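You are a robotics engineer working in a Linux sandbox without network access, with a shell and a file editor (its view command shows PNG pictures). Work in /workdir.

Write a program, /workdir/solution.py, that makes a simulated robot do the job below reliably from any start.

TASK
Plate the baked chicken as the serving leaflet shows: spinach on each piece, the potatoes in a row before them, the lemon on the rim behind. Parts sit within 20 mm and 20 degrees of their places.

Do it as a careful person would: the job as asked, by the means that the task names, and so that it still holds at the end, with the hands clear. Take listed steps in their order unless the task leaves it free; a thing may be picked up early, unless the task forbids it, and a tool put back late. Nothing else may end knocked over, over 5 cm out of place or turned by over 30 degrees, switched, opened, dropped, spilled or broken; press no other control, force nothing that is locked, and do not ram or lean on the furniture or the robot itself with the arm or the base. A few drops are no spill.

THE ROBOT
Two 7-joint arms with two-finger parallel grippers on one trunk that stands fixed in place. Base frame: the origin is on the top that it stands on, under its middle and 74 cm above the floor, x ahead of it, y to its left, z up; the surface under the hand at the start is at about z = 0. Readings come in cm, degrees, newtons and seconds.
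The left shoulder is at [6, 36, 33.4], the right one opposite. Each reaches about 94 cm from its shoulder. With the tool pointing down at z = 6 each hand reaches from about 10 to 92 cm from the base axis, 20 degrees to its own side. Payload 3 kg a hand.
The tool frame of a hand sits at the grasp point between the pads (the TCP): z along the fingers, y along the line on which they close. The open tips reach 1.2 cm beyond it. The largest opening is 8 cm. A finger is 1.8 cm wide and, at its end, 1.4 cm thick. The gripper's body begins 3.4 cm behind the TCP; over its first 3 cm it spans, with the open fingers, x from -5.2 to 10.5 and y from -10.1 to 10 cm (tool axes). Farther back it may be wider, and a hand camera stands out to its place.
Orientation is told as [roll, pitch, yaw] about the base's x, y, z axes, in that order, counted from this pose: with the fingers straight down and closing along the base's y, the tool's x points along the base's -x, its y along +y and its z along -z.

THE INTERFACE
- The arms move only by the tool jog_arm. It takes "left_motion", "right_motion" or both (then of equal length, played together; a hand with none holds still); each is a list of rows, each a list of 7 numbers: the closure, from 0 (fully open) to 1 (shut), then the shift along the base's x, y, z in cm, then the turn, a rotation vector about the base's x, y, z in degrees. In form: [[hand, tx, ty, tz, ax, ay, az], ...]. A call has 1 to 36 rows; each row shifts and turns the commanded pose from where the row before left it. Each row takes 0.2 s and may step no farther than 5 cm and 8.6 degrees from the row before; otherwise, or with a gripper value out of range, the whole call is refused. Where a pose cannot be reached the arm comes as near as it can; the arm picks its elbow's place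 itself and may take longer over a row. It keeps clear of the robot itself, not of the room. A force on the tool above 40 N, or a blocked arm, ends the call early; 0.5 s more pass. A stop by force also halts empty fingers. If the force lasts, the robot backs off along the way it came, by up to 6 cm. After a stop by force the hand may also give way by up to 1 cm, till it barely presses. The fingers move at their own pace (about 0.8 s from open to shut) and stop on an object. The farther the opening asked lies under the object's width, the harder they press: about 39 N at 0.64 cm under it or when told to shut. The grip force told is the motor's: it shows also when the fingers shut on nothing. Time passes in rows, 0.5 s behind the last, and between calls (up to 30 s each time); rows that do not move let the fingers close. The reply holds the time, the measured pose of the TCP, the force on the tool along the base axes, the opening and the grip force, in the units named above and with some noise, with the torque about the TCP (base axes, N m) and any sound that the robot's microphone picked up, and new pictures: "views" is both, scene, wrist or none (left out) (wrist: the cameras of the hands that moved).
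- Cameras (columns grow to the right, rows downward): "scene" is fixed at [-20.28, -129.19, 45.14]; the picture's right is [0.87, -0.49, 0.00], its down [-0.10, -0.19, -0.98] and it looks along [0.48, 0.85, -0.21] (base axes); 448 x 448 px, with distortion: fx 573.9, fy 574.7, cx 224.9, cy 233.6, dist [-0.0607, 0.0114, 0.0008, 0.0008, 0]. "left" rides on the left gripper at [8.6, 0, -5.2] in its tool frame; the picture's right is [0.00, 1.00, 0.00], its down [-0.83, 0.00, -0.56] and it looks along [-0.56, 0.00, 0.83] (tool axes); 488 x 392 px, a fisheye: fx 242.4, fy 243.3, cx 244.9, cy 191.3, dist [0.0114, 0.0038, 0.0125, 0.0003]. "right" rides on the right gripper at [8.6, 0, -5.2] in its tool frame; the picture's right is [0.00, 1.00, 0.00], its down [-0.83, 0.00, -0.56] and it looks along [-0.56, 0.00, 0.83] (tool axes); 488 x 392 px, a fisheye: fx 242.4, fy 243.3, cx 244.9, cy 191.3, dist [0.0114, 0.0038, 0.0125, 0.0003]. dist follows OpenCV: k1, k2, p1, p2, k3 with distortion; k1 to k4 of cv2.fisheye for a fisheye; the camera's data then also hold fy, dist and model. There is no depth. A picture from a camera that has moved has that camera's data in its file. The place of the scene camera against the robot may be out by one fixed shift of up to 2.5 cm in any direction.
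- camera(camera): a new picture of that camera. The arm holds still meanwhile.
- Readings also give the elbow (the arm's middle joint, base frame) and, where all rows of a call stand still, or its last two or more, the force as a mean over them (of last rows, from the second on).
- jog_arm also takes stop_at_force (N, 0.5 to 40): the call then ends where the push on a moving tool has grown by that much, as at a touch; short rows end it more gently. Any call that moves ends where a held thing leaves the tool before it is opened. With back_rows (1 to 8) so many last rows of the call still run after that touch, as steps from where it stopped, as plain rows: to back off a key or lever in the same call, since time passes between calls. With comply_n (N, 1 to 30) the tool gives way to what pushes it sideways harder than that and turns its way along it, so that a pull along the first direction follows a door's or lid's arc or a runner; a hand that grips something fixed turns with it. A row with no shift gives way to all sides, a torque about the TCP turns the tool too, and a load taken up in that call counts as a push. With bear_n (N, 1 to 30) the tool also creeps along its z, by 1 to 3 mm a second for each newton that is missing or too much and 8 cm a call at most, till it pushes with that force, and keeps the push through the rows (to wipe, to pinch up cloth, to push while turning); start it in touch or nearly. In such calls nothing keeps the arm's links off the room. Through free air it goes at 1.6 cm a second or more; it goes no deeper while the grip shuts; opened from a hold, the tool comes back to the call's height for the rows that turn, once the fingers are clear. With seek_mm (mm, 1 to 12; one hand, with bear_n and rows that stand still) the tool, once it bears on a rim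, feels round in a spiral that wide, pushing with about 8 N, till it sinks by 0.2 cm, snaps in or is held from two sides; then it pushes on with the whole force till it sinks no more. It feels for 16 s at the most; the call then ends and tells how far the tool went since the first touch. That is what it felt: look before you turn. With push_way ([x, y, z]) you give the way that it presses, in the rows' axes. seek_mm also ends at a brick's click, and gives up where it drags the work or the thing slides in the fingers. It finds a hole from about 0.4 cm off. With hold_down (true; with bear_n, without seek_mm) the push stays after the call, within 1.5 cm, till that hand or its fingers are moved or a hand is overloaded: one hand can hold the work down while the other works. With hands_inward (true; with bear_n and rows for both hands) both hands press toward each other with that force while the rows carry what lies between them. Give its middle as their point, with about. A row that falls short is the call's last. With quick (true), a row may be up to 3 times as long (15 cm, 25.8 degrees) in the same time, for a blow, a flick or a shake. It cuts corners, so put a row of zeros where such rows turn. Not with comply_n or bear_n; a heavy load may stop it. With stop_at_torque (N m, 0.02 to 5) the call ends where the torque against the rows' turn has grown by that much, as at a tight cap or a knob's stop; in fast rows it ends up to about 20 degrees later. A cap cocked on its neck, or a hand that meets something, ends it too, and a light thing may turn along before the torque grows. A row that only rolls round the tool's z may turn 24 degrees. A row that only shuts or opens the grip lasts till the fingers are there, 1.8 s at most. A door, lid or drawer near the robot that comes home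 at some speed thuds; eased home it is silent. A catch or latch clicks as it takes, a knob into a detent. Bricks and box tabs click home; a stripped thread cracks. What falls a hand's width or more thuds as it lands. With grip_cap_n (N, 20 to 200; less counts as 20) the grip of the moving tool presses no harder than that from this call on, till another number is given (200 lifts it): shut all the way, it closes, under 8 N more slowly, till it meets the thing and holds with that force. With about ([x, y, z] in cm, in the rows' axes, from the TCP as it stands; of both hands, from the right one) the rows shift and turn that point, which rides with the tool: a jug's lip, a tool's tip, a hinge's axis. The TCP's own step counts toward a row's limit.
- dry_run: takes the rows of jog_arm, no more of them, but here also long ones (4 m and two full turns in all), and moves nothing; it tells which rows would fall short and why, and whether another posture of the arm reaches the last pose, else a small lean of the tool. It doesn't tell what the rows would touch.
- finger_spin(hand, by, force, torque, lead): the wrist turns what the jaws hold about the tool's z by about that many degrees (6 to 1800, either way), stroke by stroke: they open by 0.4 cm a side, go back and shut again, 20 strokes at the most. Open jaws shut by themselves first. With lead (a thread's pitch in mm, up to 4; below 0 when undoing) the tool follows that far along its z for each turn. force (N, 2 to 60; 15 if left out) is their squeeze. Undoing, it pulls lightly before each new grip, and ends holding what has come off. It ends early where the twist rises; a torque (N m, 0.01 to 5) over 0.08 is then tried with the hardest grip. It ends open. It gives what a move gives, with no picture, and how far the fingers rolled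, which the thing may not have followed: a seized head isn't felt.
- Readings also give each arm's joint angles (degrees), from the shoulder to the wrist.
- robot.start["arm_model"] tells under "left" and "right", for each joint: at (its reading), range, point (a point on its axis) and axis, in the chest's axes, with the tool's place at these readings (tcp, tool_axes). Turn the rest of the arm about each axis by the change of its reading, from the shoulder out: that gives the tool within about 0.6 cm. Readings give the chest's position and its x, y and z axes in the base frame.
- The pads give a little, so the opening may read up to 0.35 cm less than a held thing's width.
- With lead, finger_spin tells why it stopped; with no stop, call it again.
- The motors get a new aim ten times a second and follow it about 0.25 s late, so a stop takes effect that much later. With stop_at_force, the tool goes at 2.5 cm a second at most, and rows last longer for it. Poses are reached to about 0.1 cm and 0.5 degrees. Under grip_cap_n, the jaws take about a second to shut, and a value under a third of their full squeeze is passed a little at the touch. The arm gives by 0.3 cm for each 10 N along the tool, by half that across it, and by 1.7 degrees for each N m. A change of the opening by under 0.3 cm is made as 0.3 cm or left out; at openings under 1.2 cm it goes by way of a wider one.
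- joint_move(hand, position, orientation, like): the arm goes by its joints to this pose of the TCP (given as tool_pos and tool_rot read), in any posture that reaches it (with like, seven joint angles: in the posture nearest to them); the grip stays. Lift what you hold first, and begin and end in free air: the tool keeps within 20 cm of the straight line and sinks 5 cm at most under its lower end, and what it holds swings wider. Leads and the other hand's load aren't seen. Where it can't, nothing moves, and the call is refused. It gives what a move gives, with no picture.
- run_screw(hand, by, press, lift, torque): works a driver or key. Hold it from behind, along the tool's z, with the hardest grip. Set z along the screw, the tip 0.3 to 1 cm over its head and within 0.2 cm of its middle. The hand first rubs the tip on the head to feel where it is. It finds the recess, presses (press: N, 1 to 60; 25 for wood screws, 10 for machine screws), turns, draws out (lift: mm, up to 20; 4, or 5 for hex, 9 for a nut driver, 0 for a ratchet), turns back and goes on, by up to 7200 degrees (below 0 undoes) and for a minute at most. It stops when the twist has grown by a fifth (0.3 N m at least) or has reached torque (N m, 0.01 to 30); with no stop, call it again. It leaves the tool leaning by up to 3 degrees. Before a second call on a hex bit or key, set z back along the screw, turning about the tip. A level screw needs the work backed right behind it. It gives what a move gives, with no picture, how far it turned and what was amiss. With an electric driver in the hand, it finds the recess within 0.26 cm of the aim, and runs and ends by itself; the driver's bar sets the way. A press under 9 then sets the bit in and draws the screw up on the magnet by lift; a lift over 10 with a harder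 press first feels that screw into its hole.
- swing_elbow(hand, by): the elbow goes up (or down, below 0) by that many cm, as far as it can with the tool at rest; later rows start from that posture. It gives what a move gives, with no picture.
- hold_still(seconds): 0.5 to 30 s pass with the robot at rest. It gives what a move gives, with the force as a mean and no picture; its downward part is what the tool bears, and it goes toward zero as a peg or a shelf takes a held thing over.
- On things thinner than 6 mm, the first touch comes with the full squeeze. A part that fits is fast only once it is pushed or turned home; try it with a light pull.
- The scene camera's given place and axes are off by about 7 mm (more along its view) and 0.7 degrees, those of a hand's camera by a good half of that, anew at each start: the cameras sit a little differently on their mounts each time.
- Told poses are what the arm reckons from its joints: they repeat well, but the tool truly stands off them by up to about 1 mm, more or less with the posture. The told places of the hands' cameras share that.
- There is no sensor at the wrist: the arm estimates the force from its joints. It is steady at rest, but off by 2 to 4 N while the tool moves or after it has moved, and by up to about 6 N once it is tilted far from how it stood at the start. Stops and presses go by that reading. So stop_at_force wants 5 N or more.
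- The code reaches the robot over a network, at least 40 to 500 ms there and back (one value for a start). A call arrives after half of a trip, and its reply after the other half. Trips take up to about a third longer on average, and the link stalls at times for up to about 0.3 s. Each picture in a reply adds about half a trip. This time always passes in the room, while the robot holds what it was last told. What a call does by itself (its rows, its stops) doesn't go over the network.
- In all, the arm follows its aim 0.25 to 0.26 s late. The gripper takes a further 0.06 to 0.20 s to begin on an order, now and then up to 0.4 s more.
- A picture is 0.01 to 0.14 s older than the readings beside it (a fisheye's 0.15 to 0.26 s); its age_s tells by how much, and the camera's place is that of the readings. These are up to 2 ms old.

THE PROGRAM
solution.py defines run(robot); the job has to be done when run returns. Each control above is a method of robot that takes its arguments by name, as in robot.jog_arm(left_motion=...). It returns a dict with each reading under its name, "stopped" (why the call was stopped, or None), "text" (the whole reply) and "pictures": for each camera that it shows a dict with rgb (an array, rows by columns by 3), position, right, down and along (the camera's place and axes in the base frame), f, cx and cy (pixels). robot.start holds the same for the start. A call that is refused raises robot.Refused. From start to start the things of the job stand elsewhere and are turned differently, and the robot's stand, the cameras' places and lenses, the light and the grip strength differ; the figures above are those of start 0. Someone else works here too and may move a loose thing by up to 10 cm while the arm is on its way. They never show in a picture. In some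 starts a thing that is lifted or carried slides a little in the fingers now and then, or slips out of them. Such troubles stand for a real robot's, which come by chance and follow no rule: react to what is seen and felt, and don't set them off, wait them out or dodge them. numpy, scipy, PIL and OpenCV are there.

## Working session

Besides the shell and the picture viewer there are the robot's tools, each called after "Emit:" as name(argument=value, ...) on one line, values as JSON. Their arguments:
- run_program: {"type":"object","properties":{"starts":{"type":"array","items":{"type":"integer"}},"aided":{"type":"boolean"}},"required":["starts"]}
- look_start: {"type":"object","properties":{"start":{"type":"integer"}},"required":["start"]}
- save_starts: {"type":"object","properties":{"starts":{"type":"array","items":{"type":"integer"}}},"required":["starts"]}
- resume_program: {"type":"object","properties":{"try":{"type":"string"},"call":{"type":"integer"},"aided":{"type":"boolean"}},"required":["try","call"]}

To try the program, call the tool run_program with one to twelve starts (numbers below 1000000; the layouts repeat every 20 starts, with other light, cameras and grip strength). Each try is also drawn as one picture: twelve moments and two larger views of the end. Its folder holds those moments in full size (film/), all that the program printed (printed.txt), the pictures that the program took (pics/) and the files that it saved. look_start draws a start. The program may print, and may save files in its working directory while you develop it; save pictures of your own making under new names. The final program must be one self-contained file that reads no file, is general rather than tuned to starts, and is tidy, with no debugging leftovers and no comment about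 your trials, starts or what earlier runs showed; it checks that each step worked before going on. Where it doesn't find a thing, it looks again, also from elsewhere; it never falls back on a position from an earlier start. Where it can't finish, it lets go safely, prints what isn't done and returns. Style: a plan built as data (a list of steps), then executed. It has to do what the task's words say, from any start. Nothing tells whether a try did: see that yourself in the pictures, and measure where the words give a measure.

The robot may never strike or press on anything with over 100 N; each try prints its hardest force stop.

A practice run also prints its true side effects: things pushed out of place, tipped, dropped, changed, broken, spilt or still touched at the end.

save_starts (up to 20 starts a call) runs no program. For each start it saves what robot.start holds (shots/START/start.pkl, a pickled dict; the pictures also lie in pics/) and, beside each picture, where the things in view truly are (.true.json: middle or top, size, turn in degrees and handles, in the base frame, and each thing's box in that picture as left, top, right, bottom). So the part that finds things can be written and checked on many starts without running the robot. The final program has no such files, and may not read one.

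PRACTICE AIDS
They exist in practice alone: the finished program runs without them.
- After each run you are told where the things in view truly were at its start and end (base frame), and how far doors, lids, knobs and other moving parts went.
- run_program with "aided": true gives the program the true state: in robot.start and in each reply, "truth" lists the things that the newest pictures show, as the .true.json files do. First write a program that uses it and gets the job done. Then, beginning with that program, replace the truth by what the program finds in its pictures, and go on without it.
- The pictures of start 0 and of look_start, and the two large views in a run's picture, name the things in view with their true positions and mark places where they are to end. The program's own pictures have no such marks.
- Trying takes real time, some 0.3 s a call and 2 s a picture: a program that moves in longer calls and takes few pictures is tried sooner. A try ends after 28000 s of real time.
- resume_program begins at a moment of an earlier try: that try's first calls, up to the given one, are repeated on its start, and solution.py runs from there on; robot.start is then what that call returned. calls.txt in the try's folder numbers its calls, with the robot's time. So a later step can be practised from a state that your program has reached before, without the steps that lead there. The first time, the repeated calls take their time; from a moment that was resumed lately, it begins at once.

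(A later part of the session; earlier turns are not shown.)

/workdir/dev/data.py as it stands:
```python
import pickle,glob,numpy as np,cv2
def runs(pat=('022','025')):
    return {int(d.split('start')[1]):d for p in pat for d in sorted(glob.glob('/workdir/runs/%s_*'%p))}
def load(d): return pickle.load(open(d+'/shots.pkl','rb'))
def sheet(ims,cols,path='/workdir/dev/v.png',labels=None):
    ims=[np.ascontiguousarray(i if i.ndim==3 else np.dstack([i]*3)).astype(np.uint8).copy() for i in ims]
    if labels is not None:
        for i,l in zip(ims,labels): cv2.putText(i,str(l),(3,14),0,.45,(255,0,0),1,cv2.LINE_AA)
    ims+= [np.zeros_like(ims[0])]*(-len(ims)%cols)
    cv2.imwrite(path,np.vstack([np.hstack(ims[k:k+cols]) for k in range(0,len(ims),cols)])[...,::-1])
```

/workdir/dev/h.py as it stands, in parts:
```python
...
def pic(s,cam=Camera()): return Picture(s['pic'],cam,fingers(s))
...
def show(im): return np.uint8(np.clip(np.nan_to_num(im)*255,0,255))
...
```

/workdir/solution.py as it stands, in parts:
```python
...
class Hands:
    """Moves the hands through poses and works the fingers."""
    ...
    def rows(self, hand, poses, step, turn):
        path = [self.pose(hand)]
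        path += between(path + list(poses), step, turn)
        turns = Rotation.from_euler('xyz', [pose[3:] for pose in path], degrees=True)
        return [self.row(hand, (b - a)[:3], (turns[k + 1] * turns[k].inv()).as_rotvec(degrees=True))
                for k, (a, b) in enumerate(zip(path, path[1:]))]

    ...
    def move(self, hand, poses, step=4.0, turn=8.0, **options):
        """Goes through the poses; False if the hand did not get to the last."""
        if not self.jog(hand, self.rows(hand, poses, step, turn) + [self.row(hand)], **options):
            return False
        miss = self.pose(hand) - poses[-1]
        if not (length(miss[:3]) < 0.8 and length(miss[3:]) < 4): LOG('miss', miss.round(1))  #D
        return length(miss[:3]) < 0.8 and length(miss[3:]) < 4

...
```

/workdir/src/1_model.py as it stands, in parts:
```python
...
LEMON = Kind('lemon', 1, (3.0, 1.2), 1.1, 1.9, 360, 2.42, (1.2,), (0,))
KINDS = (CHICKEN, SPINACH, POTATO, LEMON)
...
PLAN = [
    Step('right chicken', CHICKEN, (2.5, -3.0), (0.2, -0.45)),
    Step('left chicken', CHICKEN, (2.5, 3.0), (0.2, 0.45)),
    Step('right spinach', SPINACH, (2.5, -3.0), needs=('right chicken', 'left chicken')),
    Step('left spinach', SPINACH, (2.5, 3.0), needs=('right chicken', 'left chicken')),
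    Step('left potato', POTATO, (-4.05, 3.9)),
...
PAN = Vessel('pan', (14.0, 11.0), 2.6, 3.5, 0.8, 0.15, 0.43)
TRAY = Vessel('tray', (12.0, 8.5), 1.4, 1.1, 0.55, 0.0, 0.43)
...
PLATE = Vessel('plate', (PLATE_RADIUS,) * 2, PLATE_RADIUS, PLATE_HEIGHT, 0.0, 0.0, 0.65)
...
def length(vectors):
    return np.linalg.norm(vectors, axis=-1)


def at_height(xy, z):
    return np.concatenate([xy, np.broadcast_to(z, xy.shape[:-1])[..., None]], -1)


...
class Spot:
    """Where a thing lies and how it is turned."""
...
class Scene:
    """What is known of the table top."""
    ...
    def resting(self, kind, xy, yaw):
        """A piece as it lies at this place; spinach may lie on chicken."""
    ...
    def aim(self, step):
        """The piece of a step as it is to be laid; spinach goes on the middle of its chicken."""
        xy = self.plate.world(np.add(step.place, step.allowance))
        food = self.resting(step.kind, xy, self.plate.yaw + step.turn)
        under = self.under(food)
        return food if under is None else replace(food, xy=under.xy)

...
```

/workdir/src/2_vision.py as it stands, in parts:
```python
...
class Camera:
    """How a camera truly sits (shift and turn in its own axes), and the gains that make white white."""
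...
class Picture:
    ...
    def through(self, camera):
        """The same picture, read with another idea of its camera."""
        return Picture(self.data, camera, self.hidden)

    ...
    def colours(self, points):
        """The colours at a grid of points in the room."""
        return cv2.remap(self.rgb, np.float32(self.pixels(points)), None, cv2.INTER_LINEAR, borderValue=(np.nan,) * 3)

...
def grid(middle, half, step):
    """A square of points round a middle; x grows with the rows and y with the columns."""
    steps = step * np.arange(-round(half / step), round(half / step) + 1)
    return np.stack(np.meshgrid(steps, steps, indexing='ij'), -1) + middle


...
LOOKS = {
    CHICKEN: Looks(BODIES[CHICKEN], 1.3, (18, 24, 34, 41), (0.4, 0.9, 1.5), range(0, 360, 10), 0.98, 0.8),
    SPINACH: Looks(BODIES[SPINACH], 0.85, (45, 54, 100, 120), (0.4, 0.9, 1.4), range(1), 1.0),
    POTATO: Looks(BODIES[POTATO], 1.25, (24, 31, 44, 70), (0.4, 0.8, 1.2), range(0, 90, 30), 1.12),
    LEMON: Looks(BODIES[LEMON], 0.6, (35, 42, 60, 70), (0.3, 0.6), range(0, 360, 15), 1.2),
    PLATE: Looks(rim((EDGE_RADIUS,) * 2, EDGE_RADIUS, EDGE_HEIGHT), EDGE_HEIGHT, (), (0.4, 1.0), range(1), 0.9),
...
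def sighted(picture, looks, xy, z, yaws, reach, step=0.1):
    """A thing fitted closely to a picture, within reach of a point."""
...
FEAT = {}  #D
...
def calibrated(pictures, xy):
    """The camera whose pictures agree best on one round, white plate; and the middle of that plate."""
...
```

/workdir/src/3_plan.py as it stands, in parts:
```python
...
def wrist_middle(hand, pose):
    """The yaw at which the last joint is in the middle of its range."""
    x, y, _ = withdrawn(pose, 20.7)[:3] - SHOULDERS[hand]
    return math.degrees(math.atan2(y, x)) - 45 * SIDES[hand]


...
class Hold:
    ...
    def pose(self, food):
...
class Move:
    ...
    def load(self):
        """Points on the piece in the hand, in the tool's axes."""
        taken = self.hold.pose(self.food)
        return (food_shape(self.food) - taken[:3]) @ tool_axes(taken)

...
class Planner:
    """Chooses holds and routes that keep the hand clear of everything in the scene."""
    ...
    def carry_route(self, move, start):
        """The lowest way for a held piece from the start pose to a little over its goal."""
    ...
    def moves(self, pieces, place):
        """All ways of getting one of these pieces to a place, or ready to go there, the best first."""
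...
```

```bash
cd /workdir && cut -c1-200 runs/029_start63/log.txt; echo; cut -c1-200 runs/029_start62/log.txt | tail -135 | awk '!s[$0]++' | head -70
```

```text
fmax 22.9
fmax 21.6
  [0 find_plate r t=17.1]
  [1 find_leaflet r t=20.3]
  [2 calibrate r t=24.1]
  [3 calibrate r t=28.9]
  [4 calibrate r t=33.6]
  [5 calibrate r t=38.5]
  [6 calibrate r t=42.9]
cal [ 0.01  0.09  0.49 -0.05 -0.41 -0.52] 0.6160564098621958
  [7 calibrate l t=53.2]
  [8 calibrate l t=58.0]
  [9 calibrate l t=62.7]
  [10 calibrate l t=67.7]
  [11 calibrate l t=72.0]
cal [ 0.7  -0.44  0.51  0.49  0.29  2.36] 2.3499631296771444
  [12 find_dishes l t=76.6]
     c 26.0,26.2/27 c 27.9,17.2/13 s 37.0,25.5/0 s 41.9,15.5/0 ['pan', 'tray']
  [13 find_dishes r t=86.0]
     c 26.0,26.2/27 c 27.9,17.2/13 s 37.0,25.5/0 s 41.9,15.5/0 p 28.5,-33.6/0 p 23.4,-34.6/20 p 27.9,-40.5/-30 l 38.1,-29.5/-54 ['pan']
  [14 find_dishes l t=95.5]
     p 28.5,-33.6/0 p 23.4,-34.6/20 p 27.9,-40.5/-30 l 38.1,-29.5/-54 c 27.4,16.9/10 c 25.6,25.8/27 s 36.4,25.0/0 s 41.3,15.3/0 ['pan']
  [15 find_dishes r t=105.3]
     p 28.5,-33.6/0 p 23.4,-34.6/20 p 27.9,-40.5/-30 c 27.4,16.9/10 c 25.6,25.8/27 s 36.4,25.0/0 s 41.3,15.3/0 l 38.1,-29.5/-54 ['plate', 'pan']
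  [16 find_dishes l t=114.2]
     p 28.5,-33.6/0 p 23.4,-34.6/20 p 27.9,-40.5/-30 c 27.4,16.9/10 c 25.6,25.8/27 s 36.4,25.0/0 s 41.3,15.3/0 l 38.1,-29.5/-54 ['plate', 'pan']
  [17 find_dishes r t=122.0]
     c 27.4,16.9/10 c 25.6,25.8/27 s 36.4,25.0/0 s 41.3,15.3/0 p 23.4,-34.6/25 p 28.6,-33.5/20 p 27.9,-40.5/-35 l 38.2,-29.5/-54 ['plate', 'pan']
  [18 find_dishes l t=131.3]
     c 25.6,25.8/27 p 23.4,-34.6/25 p 28.6,-33.5/20 p 27.9,-40.5/-35 l 38.2,-29.5/-54 c 27.4,16.9/10 s 41.5,14.8/0 s 36.8,24.6/0 ['plate', 'pan']
  [19 find_dishes r t=142.9]
     c 25.6,25.8/27 p 23.4,-34.6/25 p 28.6,-33.5/20 p 27.9,-40.5/-35 c 27.4,16.9/10 s 41.5,14.8/0 s 36.8,24.6/0 l 38.1,-29.6/-57 ['plate', 'pan']
  [20 find_dishes l t=152.9]
     p 23.4,-34.6/25 p 28.6,-33.5/20 p 27.9,-40.5/-35 s 41.5,14.8/0 s 36.8,24.6/0 l 38.1,-29.6/-57 c 27.1,17.4/13 c 25.1,26.4/27 ['plate', 'pan']
  [21 find_dishes r t=162.9]
     p 23.4,-34.6/25 p 28.6,-33.5/20 p 27.9,-40.5/-35 s 41.5,14.8/0 s 36.8,24.6/0 l 38.1,-29.6/-57 c 27.1,17.4/13 c 25.1,26.4/27 ['pan']
stop stopped in row 11 (left hand): the arm was blocked (hand on something  [56.6 36.5 25.8  0.  19.3  0.2]
stop stopped in row 3 (left hand): the arm was blocked (hand on something o [55.1 36.3 25.7  0.  22.9  0.3]
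stop stopped in row 3 (left hand): the arm was blocked (hand on something o [55.6 36.2 28.5 -0.1 21.8  0.3]
stop stopped in row 3 (left hand): the arm was blocked (hand on something o [54.6 36.1 28.9 -0.1 24.3  0.3]
stop stopped in row 10 (right hand): the arm was blocked (hand on something [ 56.4 -36.4  30.7  -0.1  19.7  -0.3]
stop stopped in row 3 (right hand): the arm was blocked (hand on something  [ 55.2 -36.3  30.4  -0.1  22.8  -0.3]
  [22 find_dishes r t=189.3]
     p 23.4,-34.6/25 p 28.6,-33.5/20 p 27.9,-40.5/-35 s 41.5,14.8/0 s 36.8,24.6/0 c 27.1,17.4/13 c 25.1,26.4/27 l 38.1,-29.5/-54 ['pan']
  [23 find_dishes l t=197.4]
     p 23.4,-34.6/25 p 28.6,-33.5/20 p 27.9,-40.5/-35 s 41.5,14.8/0 s 36.8,24.6/0 c 27.1,17.4/13 c 25.1,26.4/27 l 38.1,-29.5/-54 ['pan']
  [24 find_dishes r t=205.2]
     s 41.5,14.8/0 s 36.8,24.6/0 c 27.1,17.4/13 c 25.1,26.4/27 l 38.1,-29.5/-54 p 23.4,-34.7/20 p 28.6,-33.6/15 p 28.0,-40.6/-30 ['pan']
  [25 find_dishes r t=212.0]
     s 36.8,24.6/0 c 25.1,26.4/27 l 38.1,-29.5/-54 p 23.4,-34.7/20 p 28.6,-33.6/15 p 28.0,-40.6/-30 c 27.3,17.0/-166 s 41.3,15.2/0 ['pan']

pinch potato 2.81 2.94/6.9 0.30
  [40 goal_as_seen r t=335.6]
put 2.94/0.29
  [41 inspect_plate r t=348.0]
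     l 40.6,-20.0/111 c 33.0,5.2/1 c 33.2,-1.8/1 s 33.0,-1.7/1 s 32.7,5.5/1 p 26.9,-1.7/-4 p 25.5,1.7/-4 p 26.4,5.6/1 
  [42 serve r t=352.3]
     c 33.0,5.2/1 c 33.2,-1.8/1 s 33.0,-1.7/1 s 32.7,5.5/1 p 26.9,-1.7/-4 p 25.5,1.7/-4 p 26.4,5.6/1 l 40.6,-20.0/111 
lemon right cage slide [ 40.4 -20.1   2.5  -0.    0.  -69. ] [ 38.4 -20.1   2.5  -0.    0.  -69. ] 3.8
  [43 reach_for r t=357.8]
seen [0.  0.1] 0
  [44 perform r t=375.7]
     c 33.0,5.2/1 c 33.2,-1.8/1 s 33.0,-1.7/1 s 32.7,5.5/1 p 26.9,-1.7/-4 p 25.5,1.7/-4 p 26.4,5.6/1 l 38.9,-20.4/111 
  [45 serve r t=378.9]
dry right hand would fall short: row 3 (row 3: joint 1, 7 at its end (1 is at the shoulder); short by 4.2 cm and 0.0 degrees; another posture of the arm r
dry right hand would fall short: row 3, 4 (row 3: joint 1, 7 at its end (1 is at the shoulder); short by 4.2 cm and 0.0 degrees; another posture of the ar
dry right hand would fall short: row 3, 4, 5, 6, 7 (row 3: joint 1, 7 at its end (1 is at the shoulder); short by 3.2 cm and 0.0 degrees; another posture 
noplan lemon
  [46 serve r t=384.8]
     c 33.0,5.2/1 c 33.2,-1.8/1 s 33.0,-1.7/1 s 32.7,5.5/1 p 26.9,-1.7/-4 p 25.5,1.7/-4 p 26.4,5.6/1 l 39.0,-20.4/111 
dry right hand would fall short: row 3, 4, 5, 6, 7 (row 3: joint 1, 7 at its end (1 is at the shoulder); short by 3.1 cm and 0.0 degrees; another posture 
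  [47 serve r t=391.1]
  [48 inspect_plate r t=397.9]
     l 38.9,-20.4/111 c 33.2,-1.6/4 c 33.0,5.3/1 s 33.0,-1.6/1 s 32.7,5.5/1 p 25.6,1.8/6 p 27.0,-1.7/-4 p 26.5,5.6/1 
  [49 serve r t=402.1]
     c 33.2,-1.6/4 c 33.0,5.3/1 s 33.0,-1.6/1 s 32.7,5.5/1 p 25.6,1.8/6 p 27.0,-1.7/-4 p 26.5,5.6/1 l 38.9,-20.4/111 
dry right hand would fall short: row 3 (row 3: joint 1, 7 at its end (1 is at the shoulder); short by 4.1 cm and 0.0 degrees; another posture of the arm r
dry right hand would fall short: row 3, 4 (row 3: joint 1, 7 at its end (1 is at the shoulder); short by 4.1 cm and 0.0 degrees; another posture of the ar
  [50 serve r t=407.6]
  [51 serve r t=413.4]
  [52 inspect_plate r t=419.7]
     l 38.9,-20.4/111 c 33.1,-1.7/4 c 33.0,5.2/1 s 33.0,-1.7/1 s 32.7,5.5/1 p 26.9,-1.7/1 p 25.6,1.7/1 p 26.5,5.5/1 
  [53 serve r t=423.9]
     c 33.1,-1.7/4 c 33.0,5.2/1 s 33.0,-1.7/1 s 32.7,5.5/1 p 26.9,-1.7/1 p 25.6,1.7/1 p 26.5,5.5/1 l 38.9,-20.4/111 
dry right hand would fall short: row 3, 4, 5, 6, 7 (row 3: joint 1, 7 at its end (1 is at the shoulder); short by 3.5 cm and 0.0 degrees; another posture 
  [54 serve r t=429.4]
  [55 serve r t=435.0]
     c 33.1,-1.7/4 c 33.0,5.2/1 s 33.0,-1.7/1 s 32.7,5.5/1 p 26.9,-1.7/1 p 25.6,1.7/1 p 26.5,5.5/1 l 39.0,-20.4/111 
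dry right hand would fall short: row 3, 4, 5, 6, 7 (row 3: joint 1, 7 at its end (1 is at the shoulder); short by 2.9 cm and 0.0 degrees; another posture 
  [56 inspect_plate r t=441.4]
     l 39.0,-20.4/111 c 33.1,-1.7/4 c 33.0,5.3/1 s 33.0,-1.7/1 s 32.7,5.5/1 p 26.9,-1.7/1 p 25.6,1.7/1 p 26.5,5.6/1 
```

View /workdir/runs/029_start63/film.png

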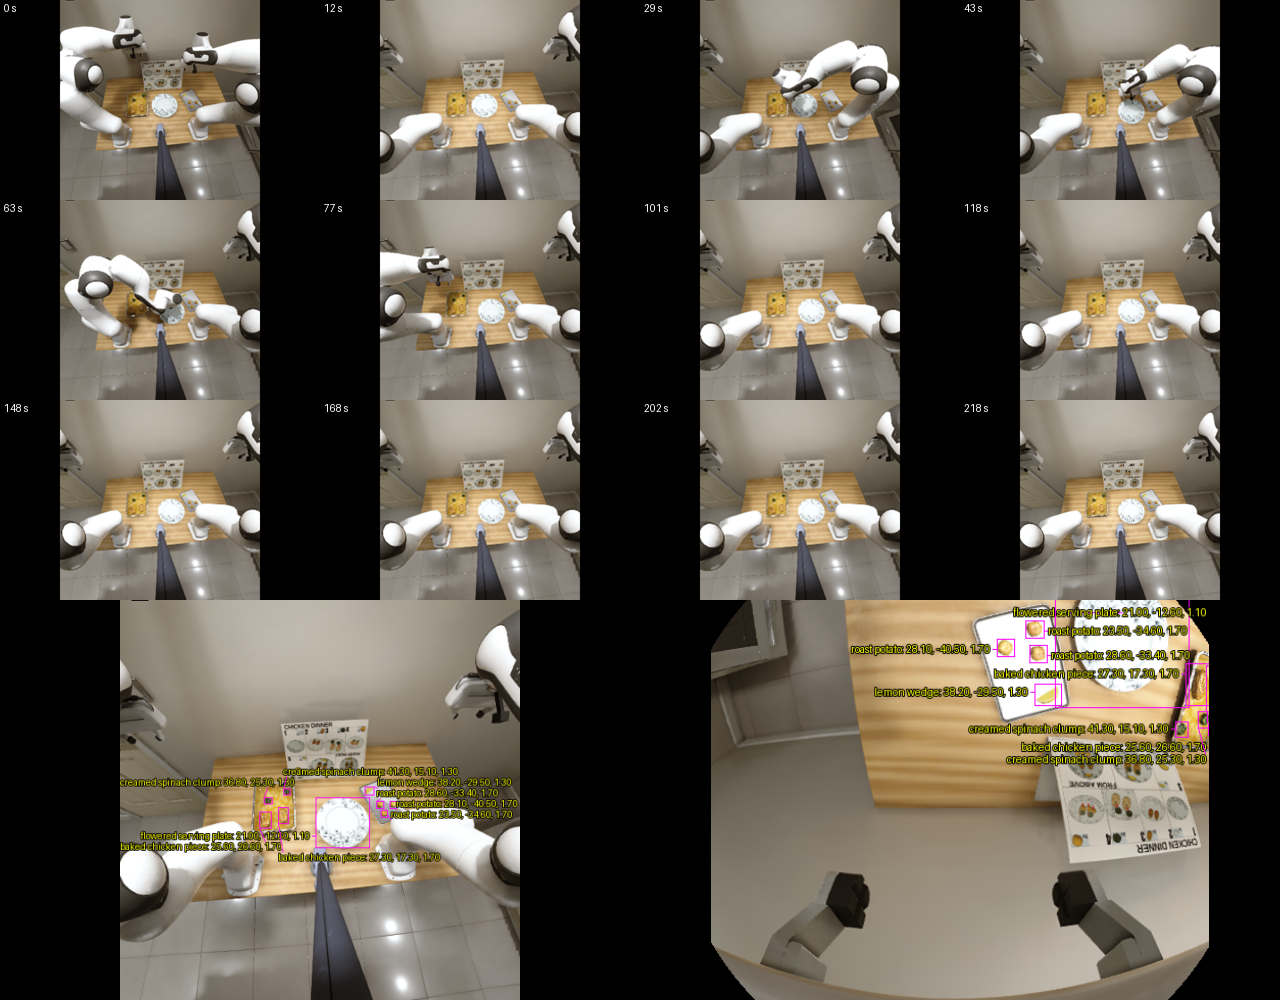

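```bash
cd /workdir && ls runs/029_start62 runs/029_start62/pics | head -20; grep -n "dry_run" runs/029_start62/calls.txt | sed -n 9,14p | cut -c1-900; cat dev/h.py; cat dev/kin.py | head -80
```

```text
runs/029_start62:
calls.txt
film
film.png
log.txt
pics
printed.txt
shots.pkl
solution.py

runs/029_start62/pics:
000_left.json
000_left.png
000_right.json
000_right.png
000_scene.json
000_scene.png
009_right.json
009_right.png
013_right.json
234:234 380.2 s dry_run
235:235 380.4 s dry_run
236:236 380.9 s dry_run
237:237 381.1 s dry_run
238:238 381.4 s dry_run
239:239 381.7 s dry_run
import sys,time; sys.path.insert(0,'/workdir/dev')
from data import *
for f in ('1_model','2_vision','3_plan'): exec(compile(open('/workdir/src/%s.py'%f).read(),f,'exec'))
np.set_printoptions(precision=2,suppress=True,linewidth=170)
def T(s,n): return [t for t in s['truth'] if n in t['name'] and t['centre'][2]>-5]
def spot(t,add=90): return Spot(np.array(t['centre'][:2],float),t['yaw']+add)
def fingers(s):
    f=np.vstack([FINGER,[[x,y,-3.4] for x in (-1.2,1.2) for y in (0,3.2)]])+[0,s['opening']/2,0]
    return [placed(f*[1,k,1],s['pose']) for k in (1,-1)]
def pic(s,cam=Camera()): return Picture(s['pic'],cam,fingers(s))
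CAMS=pickle.load(open('/workdir/dev/cams.pkl','rb'))
def cpic(n,s): return pic(s,Camera(*map(tuple,CAMS[n,s['hand']])))
def show(im): return np.uint8(np.clip(np.nan_to_num(im)*255,0,255))
def truescene(s,S):
    sc=Scene()
    for nm in ('plate','pan','tray','leaflet'):
        t=[t for q in [s]+S for t in T(q,nm)][0]
        if nm=='plate': sc.dishes[PLATE]=spot(t)
        elif nm=='leaflet': sp=spot(t); sc.leaflet=Spot(sp.world([-9.65,0]),sp.yaw)
        else: sc.dishes[PAN if nm=='pan' else TRAY]=spot(t)
    sc.foods=[sc.resting(CHICKEN,t['centre'][:2],t['yaw']) for t in T(s,'chicken')]
    return sc
import numpy as np
from scipy.spatial.transform import Rotation as Rot
from scipy.optimize import least_squares
R0=np.diag([-1.,1.,-1.])
class Arm:
    def __init__(s,start,h):
        m=start['arm_model'][h]; s.h=h
        s.at=np.array(m['at']); s.rng=np.array(m['range']); o=np.array(start['chest position'])
        s.pt=np.array(m['point'])+o; s.ax=np.array(m['axis']); s.ax/=np.linalg.norm(s.ax,axis=1)[:,None]
        s.tcp=np.array(m['tcp'])+o; s.R=np.array(m['tool_axes']).T
    def fk(s,q):
        R=np.eye(3); t=np.zeros(3); pts=[]; axs=[]
        Rs=Rot.from_rotvec(s.ax*np.radians(q-s.at)[:,None]).as_matrix()
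        for i in range(7):
            pts.append(R@s.pt[i]+t); axs.append(R@s.ax[i])
            t=t+R@(s.pt[i]-Rs[i]@s.pt[i]); R=R@Rs[i]
        return R@s.tcp+t,R@s.R,np.array(pts),np.array(axs)
    def ik(s,p,M,q0,psi=None):
        def f(q):
            t,R,pts,axs=s.fk(q)
            r=[*(t-p),*(30*Rot.from_matrix(R@M.T).as_rotvec())]
            if psi is not None:
                d=pts[6]-pts[5]; b=p-s.pt[0]
                a=np.arctan2(b[0]*d[1]-b[1]*d[0],b[0]*d[0]+b[1]*d[1])
                r.append(10*(a-np.radians(psi)))
            return r
        r=least_squares(f,np.clip(q0,s.rng[:,0]+.1,s.rng[:,1]-.1),bounds=(s.rng[:,0],s.rng[:,1]))
        return r.x,np.linalg.norm(r.fun)
```

```bash
cd /workdir && sed -n 205,236p runs/029_start62/calls.txt | cut -c1-200; python3 - <<'E'
exec(open('dev/h.py').read())
S=pickle.load(open('runs/029_start62/shots.pkl','rb'))
for i in (42,43,44,45,46): print(i,S[i]['pose'],S[i]['dishes'],S[i]['leaflet'])
s=S[45]
sc=Scene(); sc.dishes={d:Spot(*s['dishes'][d.name]) for d in (PLATE,PAN,TRAY)}; sc.leaflet=Spot(*s['leaflet'])
K={k.name:k for k in KINDS}
for n,xy,yaw in s['foods']: sc.foods.append(sc.resting(K[n],xy,yaw))
P=Planner(sc); l=[f for f in sc.foods if f.kind is LEMON]
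for m in itertools.islice(P.moves(l,sc.aim(PLAN[-1])),25):
    print(m.hold.hand,m.hold.way,bool(m.stations),m.hold.pose(m.food).round(1),m.hold.pose(m.goal).round(1),round(wrist_middle(m.hold.hand,m.hold.pose(m.food))), None if m.stations else [p.round(0) for p in P.carry_route(m,m.hold.pose(m.food))])
import pickle
st=pickle.load(open('shots/0/start.pkl','rb')); print(st['arm_model']['right']['range'])
E
```

```text
205 337.3 s jog_arm
206 339.3 s jog_arm
207 340.7 s jog_arm
208 342.5 s jog_arm
209 343.7 s jog_arm
210 347.0 s jog_arm
211 348.0 s jog_arm
212 348.1 s camera
213 351.4 s jog_arm
214 352.3 s jog_arm
215 352.4 s camera
216 353.6 s dry_run
217 356.8 s jog_arm
218 357.8 s jog_arm
219 357.8 s camera
220 359.1 s jog_arm
221 361.7 s jog_arm
222 363.7 s jog_arm
223 365.2 s jog_arm
224 367.2 s jog_arm
225 368.6 s jog_arm
226 370.4 s jog_arm
227 371.6 s jog_arm
228 374.8 s jog_arm
229 375.7 s jog_arm
230 375.8 s camera
231 377.9 s jog_arm
232 378.9 s jog_arm
233 378.9 s camera
234 380.2 s dry_run
235 380.4 s dry_run
236 380.9 s dry_run
42 [ 46.85 -20.01  14.18   0.3   20.4   -0.1 ] {'plate': (array([30.35,  1.83]), np.float64(1.0)), 'pan': (array([32.22, 31.41]), np.float64(0.0)), 'tray': (array([ 31.65, -24.31]), np.float64(6.5))} (array([47.54,  2.79]), np.float64(0.0))
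43 [ 40.39 -20.     8.56  -0.2   -0.4  -69.1 ] {'plate': (array([30.35,  1.83]), np.float64(1.0)), 'pan': (array([32.22, 31.41]), np.float64(0.0)), 'tray': (array([ 31.65, -24.31]), np.float64(6.5))} (array([47.54,  2.79]), np.float64(0.0))
44 [ 44.59 -20.11  19.24  -0.4   19.9    0.1 ] {'plate': (array([30.35,  1.83]), np.float64(1.0)), 'pan': (array([32.22, 31.41]), np.float64(0.0)), 'tray': (array([ 31.65, -24.31]), np.float64(6.5))} (array([47.54,  2.79]), np.float64(0.0))
45 [ 45.24 -20.33  14.18   0.1   20.1    0.2 ] {'plate': (array([30.35,  1.83]), np.float64(1.0)), 'pan': (array([32.22, 31.41]), np.float64(0.0)), 'tray': (array([ 31.65, -24.31]), np.float64(6.5))} (array([47.54,  2.79]), np.float64(0.0))
46 [ 42.27 -16.44  14.14   0.1   20.1    0.2 ] {'plate': (array([30.35,  1.83]), np.float64(1.0)), 'pan': (array([32.22, 31.41]), np.float64(0.0)), 'tray': (array([ 31.65, -24.31]), np.float64(6.5))} (array([47.54,  2.79]), np.float64(0.0))
right pinch False [ 38.9 -20.4   1.6  -0.    0.  -69. ] [40.6  2.   3.2 -6.4  0.  91. ] 70 [array([ 39., -20.,   5.,  -0.,   0., -69.]), array([ 35., -18.,  11.,  -0.,   0., -69.]), array([ 35., -18.,  11.,  -6.,   0.,  91.]), array([40.,  2.,  5., -6.,  0., 91.])]
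right pinch False [ 38.9 -20.4   1.6  -0.    0.  -69. ] [40.6  2.   3.5 -6.4  0.  91. ] 70 [array([ 39., -20.,   5.,  -0.,   0., -69.]), array([ 35., -18.,  11.,  -0.,   0., -69.]), array([ 35., -18.,  11.,  -6.,   0.,  91.]), array([40.,  2.,  5., -6.,  0., 91.])]
right cage True [ 38.7 -20.5   2.5  -0.    0.  -69. ] [ 37.2 -21.8   2.5  -0.    0.  -69. ] 70 None
right cage True [ 38.7 -20.5   2.5  -0.    0.  -69. ] [ 36.8 -21.2   2.5  -0.    0.  -69. ] 70 None
right cage True [ 38.7 -20.5   2.5  -0.    0.  -69. ] [ 36.9 -21.3   2.5  -0.    0.  -29. ] 70 None
right cage True [ 38.7 -20.5   2.5  -0.    0.  -69. ] [ 36.7 -20.5   2.5  -0.    0.  -69. ] 70 None
right cage True [ 38.7 -20.5   2.5  -0.    0.  -69. ] [ 37.3 -21.9   2.5  -0.    0.  -29. ] 70 None
right cage True [ 38.7 -20.5   2.5  -0.    0.  -69. ] [ 36.8 -20.7   2.5  -0.    0.  -29. ] 70 None
right cage True [ 38.7 -20.5   2.5  -0.    0.  -69. ] [ 37.  -20.7   2.5  -0.    0.   11. ] 70 None
right cage True [ 38.7 -20.5   2.5  -0.    0.  -69. ] [ 37.1 -21.4   2.5  -0.    0.   11. ] 70 None
right cage True [ 38.7 -20.5   2.5   0.    0.  111. ] [ 36.8 -20.2   2.5   0.    0.   31. ] 70 None
right cage True [ 38.7 -20.5   2.5  -0.    0.  -69. ] [ 37.5 -22.    2.5  -0.    0.   11. ] 70 None
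right cage True [ 38.7 -20.5   2.5   0.    0.  111. ] [ 36.9 -20.9   2.5   0.    0.   31. ] 70 None
right cage True [ 38.7 -20.5   2.5  -0.    0.  -69. ] [ 37.3 -21.9   2.5  -0.    0.  -29. ] 70 None
right cage True [ 38.7 -20.5   2.5   0.    0.  111. ] [ 37.3 -21.5   2.5   0.    0.   31. ] 70 None
right cage True [ 38.7 -20.5   2.5  -0.    0.  -69. ] [ 37.7 -22.2   2.5  -0.    0.  -69. ] 70 None
right cage True [ 38.7 -20.5   2.5  -0.    0.  -69. ] [ 37.2 -21.8   2.5  -0.    0.  -69. ] 70 None
right cage True [ 38.7 -20.5   2.5  -0.    0.  -69. ] [ 37.8 -22.4   2.5  -0.    0.  -29. ] 70 None
right cage True [ 38.7 -20.5   2.5   0.    0.  111. ] [ 36.8 -20.2   2.5   0.    0.   31. ] 70 None
right cage True [ 38.7 -20.5   2.5  -0.    0.  -69. ] [ 37.5 -22.    2.5  -0.    0.   11. ] 70 None
right cage True [ 38.7 -20.5   2.5  -0.    0.  -69. ] [ 38.4 -22.5   2.5  -0.    0.  -69. ] 70 None
right cage True [ 38.7 -20.5   2.5   0.    0.  111. ] [ 36.9 -19.5   2.5   0.    0.   31. ] 70 None
right cage True [ 38.7 -20.5   2.5  -0.    0.  -69. ] [ 38.5 -22.6   2.5  -0.    0.  -29. ] 70 None
right cage True [ 38.7 -20.5   2.5   0.    0.  111. ] [ 37.  -20.2   2.5   0.    0.   -9. ] 70 None
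right cage True [ 38.7 -20.5   2.5  -0.    0.  -69. ] [ 37.6 -21.9   2.5  -0.    0.   51. ] 70 None
[[-164.0, 164.0], [-99.0, 99.0], [-164.0, 164.0], [6.0, 174.0], [-164.0, 164.0], [-33.0, 179.0], [-209.0, 119.0]]
```

```bash
cd /workdir && cp solution.py dev/sol_dev_029.py && python3 - <<'E'
src=open('solution.py').read()
src+='''
def run(robot):
    h=Hands(robot); hand='right'
    print(h.pose(hand).round(1),robot.start['right_joint angles'],robot.start['right_elbow'])
    def dry(poses,step=100,turn=60):
        r=robot.dry_run(right_motion=h.rows(hand,[np.array(p,float) for p in poses],step,turn)); print(r['text'][:330])
    W=[[38.9,-20.4,7.6,0,0,-69],[38.9,-20.4,1.6,0,0,-69]]
    dry(W); dry(W,4,8)
    h.move(hand,[np.array(W[0],float)]); print(h.pose(hand).round(1),h.readings['right_joint angles'],h.readings['right_elbow'])
    dry(W[1:]); dry(W[1:],0.5,8)
    h.move(hand,[np.array([36,-30,20,0,0,0.]),np.array([36,-50,50,0,0,0.])]); print(h.pose(hand).round(1),h.readings['right_joint angles'],h.readings['right_elbow'])
    dry(W)
    h.move(hand,[np.array([36,-30,20,0,0,0.]),np.array(W[0],float)]); print(h.pose(hand).round(1),h.readings['right_joint angles'],h.readings['right_elbow'])
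    dry(W[1:])
'''
open('solution.py','w').write(src)
E
```

```text
(no output)
```

Emit:
resume_program(try="029_start62", call=233)

```text
start 62: the program ran to its end; ended at 392 s after 9 calls; force stops 0; side effects: none; picture: runs/030_start62/film.png
truly, at the start (base frame, cm): flowered serving plate middle [30.5, 1.8, 1.1], turned -89.0 degrees; baked chicken piece middle [27.3, 35.7, 1.7], turned -7.0 degrees; creamed spinach clump middle [36.6, 39.3, 1.3], turned -50.0 degrees; baked chicken piece middle [27.3, 27.3, 1.7], turned 7.0 degrees; creamed spinach clump middle [40.0, 24.3, 1.3], turned 106.0 degrees; roast potato middle [24.3, -21.7, 1.7], turned -84.0 degrees; roast potato middle [26.3, -30.1, 1.7], turned -144.0 degrees; roast potato middle [31.0, -20.6, 1.7], turned 169.0 degrees; lemon wedge middle [40.7, -20.1, 1.3], turned 112.0 degrees; serving leaflet middle [57.3, 3.0, 13.3], turned -90.0 degrees; steel tray middle [31.7, -24.4, 0.6], turned -84.0 degrees; small foil-lined pan middle [32.3, 31.5, 1.8], turned -90.0 degrees
truly, at the end (base frame, cm): flowered serving plate middle [30.5, 1.8, 1.1], turned -89.0 degrees; baked chicken piece middle [33.1, -1.7, 2.0], turned 2.0 degrees; creamed spinach clump middle [33.0, -1.7, 4.2], turned -47.0 degrees; baked chicken piece middle [33.0, 5.2, 2.0], turned -1.0 degrees; creamed spinach clump middle [32.7, 5.5, 4.1], turned 105.0 degrees; roast potato middle [27.0, -1.7, 1.9], turned -5.0 degrees; roast potato middle [26.5, 5.5, 1.9], turned 92.0 degrees; roast potato middle [25.5, 1.7, 1.9], turned 179.0 degrees; lemon wedge middle [39.0, -20.5, 1.3], turned 111.0 degrees; steel tray middle [31.7, -24.4, 0.6], turned -84.0 degrees; serving leaflet middle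 [57.3, 3.0, 13.3], turned -90.0 degrees
[ 45.2 -20.4  14.2   0.1  20.1   0.2] [130.3, -20.3, -111.9, 138.1, -14.5, 54.5, 30.7] [20.79, -41.58, 62.0]
right hand would fall short: row 3 (row 3: joint 1, 7 at its end (1 is at the shoulder); short by 4.2 cm and 0.0 degrees; another posture of the arm reaches the last pose)
right hand would fall short: row 13, 14 (row 13: joint 1, 7 at its end (1 is at the shoulder); short by 1.2 cm and 0.0 degrees; another posture of the arm reaches the last pose)
[ 38.9 -20.4   7.6   0.2   0.  -69. ] [153.7, -9.0, -135.1, 161.0, -27.4, 13.9, 113.9] [18.21, -35.5, 63.69]
right hand would fall short: row 1 (row 1: joint 1, 7 at its end (1 is at the shoulder); short by 4.2 cm and 0.0 degrees; another posture of the arm reaches the last pose)
right hand would fall short: row 5, 7, 9, 11 (row 5: joint 1, 7 at its end (1 is at the shoulder); short by 0.7 cm and 0.0 degrees; another posture of the arm reaches the last pose)
[ 36.  -50.   50.    0.1   0.    0.1] [111.7, 47.7, -152.9, 129.8, 19.8, 94.4, -47.9] [2.7, -17.5, 60.1]
every row is in reach
[ 38.9 -20.4   7.5  -0.2   0.2 -69.2] [120.1, 54.7, -78.1, 154.2, 82.8, 53.9, 41.4] [-0.49, -8.78, 50.28]
every row is in reach
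```

```bash
cd /workdir && python3 - <<'E'
exec(open('dev/h.py').read())
import glob
ims=[]
for n in ('029_start62','029_start63','029_start67','029_start65'):
    S=pickle.load(open('runs/%s/shots.pkl'%n,'rb'))
    s=[q for q in S if q['tag']=='find_dishes'][0]
    p=pic(s,Camera(*s['cam']))
    g=grid(np.array([55.,20]),35,0.2)[::-1,::-1]
    im=show(p.colours(at_height(g,0.0))).copy()
    for x in range(40,90,5):
        r=int((90-x)/0.2); cv2.line(im,(0,r),(15,r),(255,0,0),1); cv2.putText(im,str(x),(16,r+4),0,0.35,(255,0,0))
    cv2.putText(im,'%s foot %.1f'%(n,s['leaflet'][0][0]),(60,12),0,0.45,(255,255,0))
    ims.append(im)
cv2.imwrite('dev/v.png',np.vstack([np.hstack(ims[:2]),np.hstack(ims[2:])])[...,::-1])
E
```

```text
(no output)
```

View /workdir/dev/v.png

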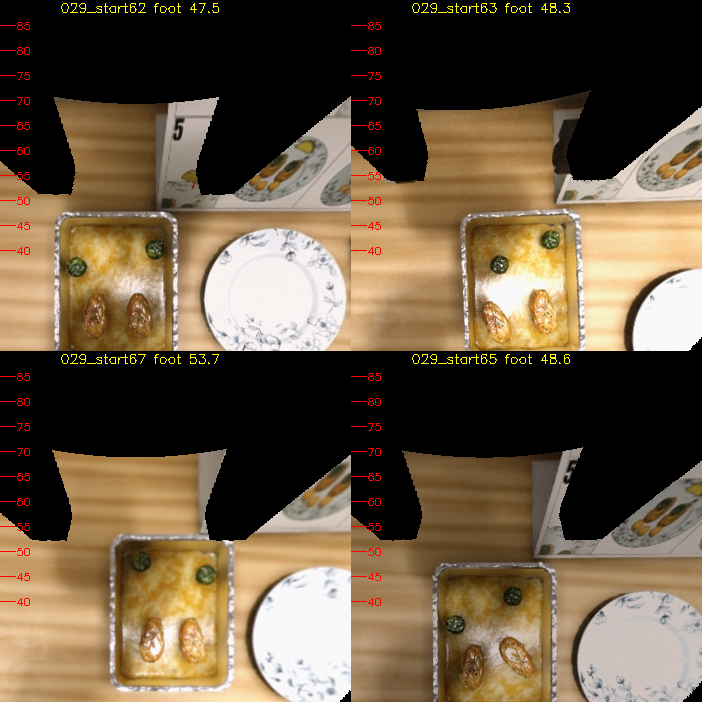

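```bash
cd /workdir && python3 - <<'E'
exec(open('dev/h.py').read())
import glob
for n in sorted(glob.glob('runs/02[89]_*')):
    S=pickle.load(open(n+'/shots.pkl','rb'))
    for hand in ('right','left'):
        C=[s for s in S if s['tag']=='calibrate' and s['hand']==hand]
        P=[pic(s) for s in C]
        cam,xy=calibrated(P,C[0]['dishes']['plate'][0])
        o=[]
        for p in P:
            sg=sighted(p.through(cam),LOOKS[PLATE],xy,0.0,[0],0.5); o.append('%.2f/%.2f/%.1f'%(sg.score,sg.shown,length(sg.xy-xy)))
        print(n[5:],hand[0],'%.2f'%FEAT['cost'],*o)
E
```

```text
028_start60 r 0.17 1.50/1.00/0.0 1.50/0.77/0.0 1.50/0.65/0.0 1.50/0.61/0.0 1.50/0.81/0.0
028_start60 l 0.21 1.50/1.00/0.0 1.50/0.75/0.1 1.50/0.67/0.0 1.50/0.58/0.0 1.50/0.74/0.0
028_start61 r 0.22 1.50/1.00/0.0 1.49/0.77/0.1 1.48/0.62/0.1 1.50/0.59/0.0 1.50/0.76/0.0
028_start61 l 0.18 1.50/1.00/0.0 1.49/0.77/0.1 1.50/0.64/0.0 1.50/0.59/0.1 1.50/0.80/0.0
029_start62 r 0.26 1.50/1.00/0.0 1.50/0.79/0.0 1.50/0.74/0.0 1.49/0.62/0.0 1.50/0.82/0.0
029_start62 l 0.17 1.50/1.00/0.0 1.50/0.81/0.1 1.50/0.73/0.0 1.50/0.61/0.0 1.50/0.84/0.0
029_start63 r 0.62 1.50/1.00/0.0 1.49/0.79/0.1 1.50/0.65/0.0 0.25/0.55/0.7 0.17/0.82/0.4
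029_start63 l 2.35 0.20/1.00/0.4 0.35/0.77/0.1 0.14/0.62/0.5 0.30/0.61/0.2 0.25/0.80/0.4
029_start64 r 0.21 1.50/1.00/0.0 1.50/0.78/0.0 1.50/0.62/0.0 1.50/0.59/0.0 1.50/0.79/0.0
029_start64 l 0.20 1.50/1.00/0.0 1.50/0.77/0.0 1.50/0.70/0.0 1.50/0.59/0.0 1.49/0.75/0.0
029_start65 r 0.26 1.50/1.00/0.0 1.49/0.78/0.1 1.50/0.68/0.0 1.50/0.58/0.0 1.49/0.77/0.0
029_start65 l 0.19 1.50/1.00/0.0 1.50/0.75/0.0 1.50/0.68/0.0 1.50/0.59/0.0 1.50/0.75/0.0
029_start66 r 0.30 1.40/1.00/0.1 1.41/0.80/0.1 1.46/0.76/0.1 1.49/0.62/0.1 1.47/0.84/0.0
029_start66 l 0.24 1.49/1.00/0.0 1.50/0.78/0.0 1.49/0.71/0.0 1.50/0.61/0.0 1.49/0.78/0.0
029_start67 r 0.23 1.50/1.00/0.0 1.50/0.77/0.0 1.50/0.69/0.0 1.50/0.60/0.0 1.49/0.80/0.0
029_start67 l 0.21 1.50/1.00/0.0 1.49/0.78/0.1 1.50/0.69/0.0 1.49/0.60/0.1 1.49/0.78/0.0
```

```bash
cd /workdir && python3 - <<'E'
src=open('dev/sol_dev_029.py').read()
src+='''
def run(robot):
    h=Hands(robot); hand='right'
    def st(t): print(t,h.readings['time'],h.pose(hand).round(1),h.readings['right_joint angles'],h.readings['right_elbow'])
    def dry(poses,step=100,turn=60):
        r=robot.dry_run(right_motion=h.rows(hand,[np.array(p,float) for p in poses],step,turn)); print(r['text'][:230])
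    print(robot.start['left_joint angles'])
    W=[[38.9,-20.4,7.6,0,0,-69],[38.9,-20.4,1.6,0,0,-69]]
    h.move(hand,[np.array([36,-50,50,0,0,0.])]); st('rest')
    h.readings=robot.joint_move(hand=hand,position=[36,-50,50],orientation=[0,0,0],like=[0,0,0,120,0,60,0]); st('reset'); print(h.readings['text'][:300])
    dry(W)
    for p in ([45.2,-20.4,14.2,0,20,0],W[0],[40,2,8,0,0,91],[36,-3,17,0,20,0],[30,-28,14,0,20,0],[25,-22,8,0,0,90],[25,5,8,0,0,90],[36,-3,17,0,20,0],[30,-28,14,0,20,0],[25,-22,8,0,0,0],[25,5,8,0,0,0],[36,-3,17,0,20,0],[45.2,-20.4,14.2,0,20,0]):
        h.move(hand,[np.array(p,float)]); st('')
'''
open('solution.py','w').write(src)
E
```

```text
(no output)
```

Emit:
resume_program(try="029_start62", call=233)

```text
start 62: the program ran to its end; ended at 419 s after 16 calls; force stops 0; side effects: none; picture: runs/031_start62/film.png
truly, at the start (base frame, cm): flowered serving plate middle [30.5, 1.8, 1.1], turned -89.0 degrees; baked chicken piece middle [27.3, 35.7, 1.7], turned -7.0 degrees; creamed spinach clump middle [36.6, 39.3, 1.3], turned -50.0 degrees; baked chicken piece middle [27.3, 27.3, 1.7], turned 7.0 degrees; creamed spinach clump middle [40.0, 24.3, 1.3], turned 106.0 degrees; roast potato middle [24.3, -21.7, 1.7], turned -84.0 degrees; roast potato middle [26.3, -30.1, 1.7], turned -144.0 degrees; roast potato middle [31.0, -20.6, 1.7], turned 169.0 degrees; lemon wedge middle [40.7, -20.1, 1.3], turned 112.0 degrees; serving leaflet middle [57.3, 3.0, 13.3], turned -90.0 degrees; steel tray middle [31.7, -24.4, 0.6], turned -84.0 degrees; small foil-lined pan middle [32.3, 31.5, 1.8], turned -90.0 degrees
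truly, at the end (base frame, cm): flowered serving plate middle [30.5, 1.8, 1.1], turned -89.0 degrees; baked chicken piece middle [33.1, -1.7, 2.0], turned 2.0 degrees; creamed spinach clump middle [33.0, -1.7, 4.2], turned -47.0 degrees; baked chicken piece middle [33.0, 5.2, 2.0], turned -1.0 degrees; creamed spinach clump middle [32.7, 5.5, 4.1], turned 105.0 degrees; roast potato middle [27.0, -1.7, 1.9], turned -5.0 degrees; roast potato middle [26.5, 5.5, 1.9], turned 92.0 degrees; roast potato middle [25.5, 1.7, 1.9], turned 179.0 degrees; lemon wedge middle [39.0, -20.5, 1.3], turned 111.0 degrees; steel tray middle [31.7, -24.4, 0.6], turned -84.0 degrees; serving leaflet middle [57.3, 3.0, 13.3], turned -90.0 degrees
[5.2, -43.9, -19.4, 130.7, -13.7, 91.5, -9.5]
rest 382.4 [ 36.  -50.   50.1   0.   -0.2  -0.2] [46.0, -62.3, -37.8, 127.7, -34.4, 105.3, 16.0] [-7.71, -57.48, 53.89]
reset 385.2 [ 36.  -50.   50.    0.1   0.    0. ] [-25.0, -40.3, 0.0, 130.8, 0.0, 89.5, -25.0] [-6.79, -30.0, 62.79]
time: 385.2
left_tool_pos: [35.97, 49.93, 49.89]
left_tool_rot: [0.4, 0.1, 0.0]
left_contact_force: [-1.8, -0.5, -1.2]
left_moment: [-0.11, -0.22, 0.04]
left_opening: 7.97
left_grip_force: 0.0
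left_joint angles: [5.1, -44.0, -19.4, 130.7, -13.7, 91.5, -9.5]
left_elbow: [-9.99, 40.19, 61.58]
right_to
every row is in reach
 388.5 [ 45.2 -20.5  14.1   0.   20.2  -0.1] [-11.9, 8.6, 31.0, 138.6, 2.8, 53.1, 17.6] [18.3, -34.3, 63.59]
 391.6 [ 38.9 -20.5   7.6  -0.1  -0.2 -68.8] [1.8, 6.0, 20.9, 161.8, -10.6, 12.9, 101.7] [16.9, -32.71, 64.01]
 396.6 [39.9  2.   8.   0.   0.1 90.9] [-2.1, 30.7, 46.6, 132.3, -42.8, 33.1, -12.9] [27.21, -30.8, 57.7]
 400.2 [36.  -3.  17.   0.  19.9  0. ] [-6.8, 7.9, 50.2, 137.0, 9.5, 52.8, 37.2] [16.31, -30.8, 63.99]
 402.4 [ 30.1 -28.   14.    0.1  19.9   0.1] [-16.3, -21.6, 36.5, 168.4, 23.4, 51.5, -2.1] [2.1, -29.79, 65.19]
 405.3 [ 26.5 -23.6   9.6   0.1   5.7  65. ] [-23.3, -83.1, 96.7, 173.7, 90.2, 83.3, -81.3] [-19.7, -15.99, 36.3]
 406.7 [ 25.8 -10.3   8.9   0.2   3.4  76.9] [-21.2, -79.2, 96.8, 159.7, 89.3, 78.5, -76.6] [-20.19, -17.09, 38.4]
 410.5 [36.  -3.  17.1 -0.3 19.7 -0.2] [-55.3, -53.2, 92.0, 131.5, 61.7, 85.0, 0.3] [-1.68, -10.31, 52.11]
 412.7 [ 30.  -28.   14.   -0.1  19.8   0. ] [-50.2, -54.1, 77.8, 164.4, 57.0, 76.0, -28.0] [-3.61, -12.0, 53.29]
 414.0 [ 26.5 -23.7   9.7  -0.1   5.9  -0.3] [-28.8, -71.5, 91.4, 173.8, 87.0, 76.9, -21.3] [-16.3, -14.3, 43.2]
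 415.6 [25.6 -7.   8.7  0.1  2.9 -0.1] [-24.4, -70.9, 96.9, 156.0, 88.3, 72.7, 1.1] [-18.1, -16.1, 42.8]
 417.7 [36.  -3.  17.   0.1 19.5  0.3] [-55.4, -47.5, 93.6, 132.3, 58.4, 80.2, 1.9] [-0.7, -11.89, 54.39]
 419.4 [ 45.2 -20.4  14.2  -0.1  20.3  -0.2] [-80.1, -48.4, 97.5, 134.1, 53.1, 76.7, -19.6] [9.89, -10.61, 53.62]
```

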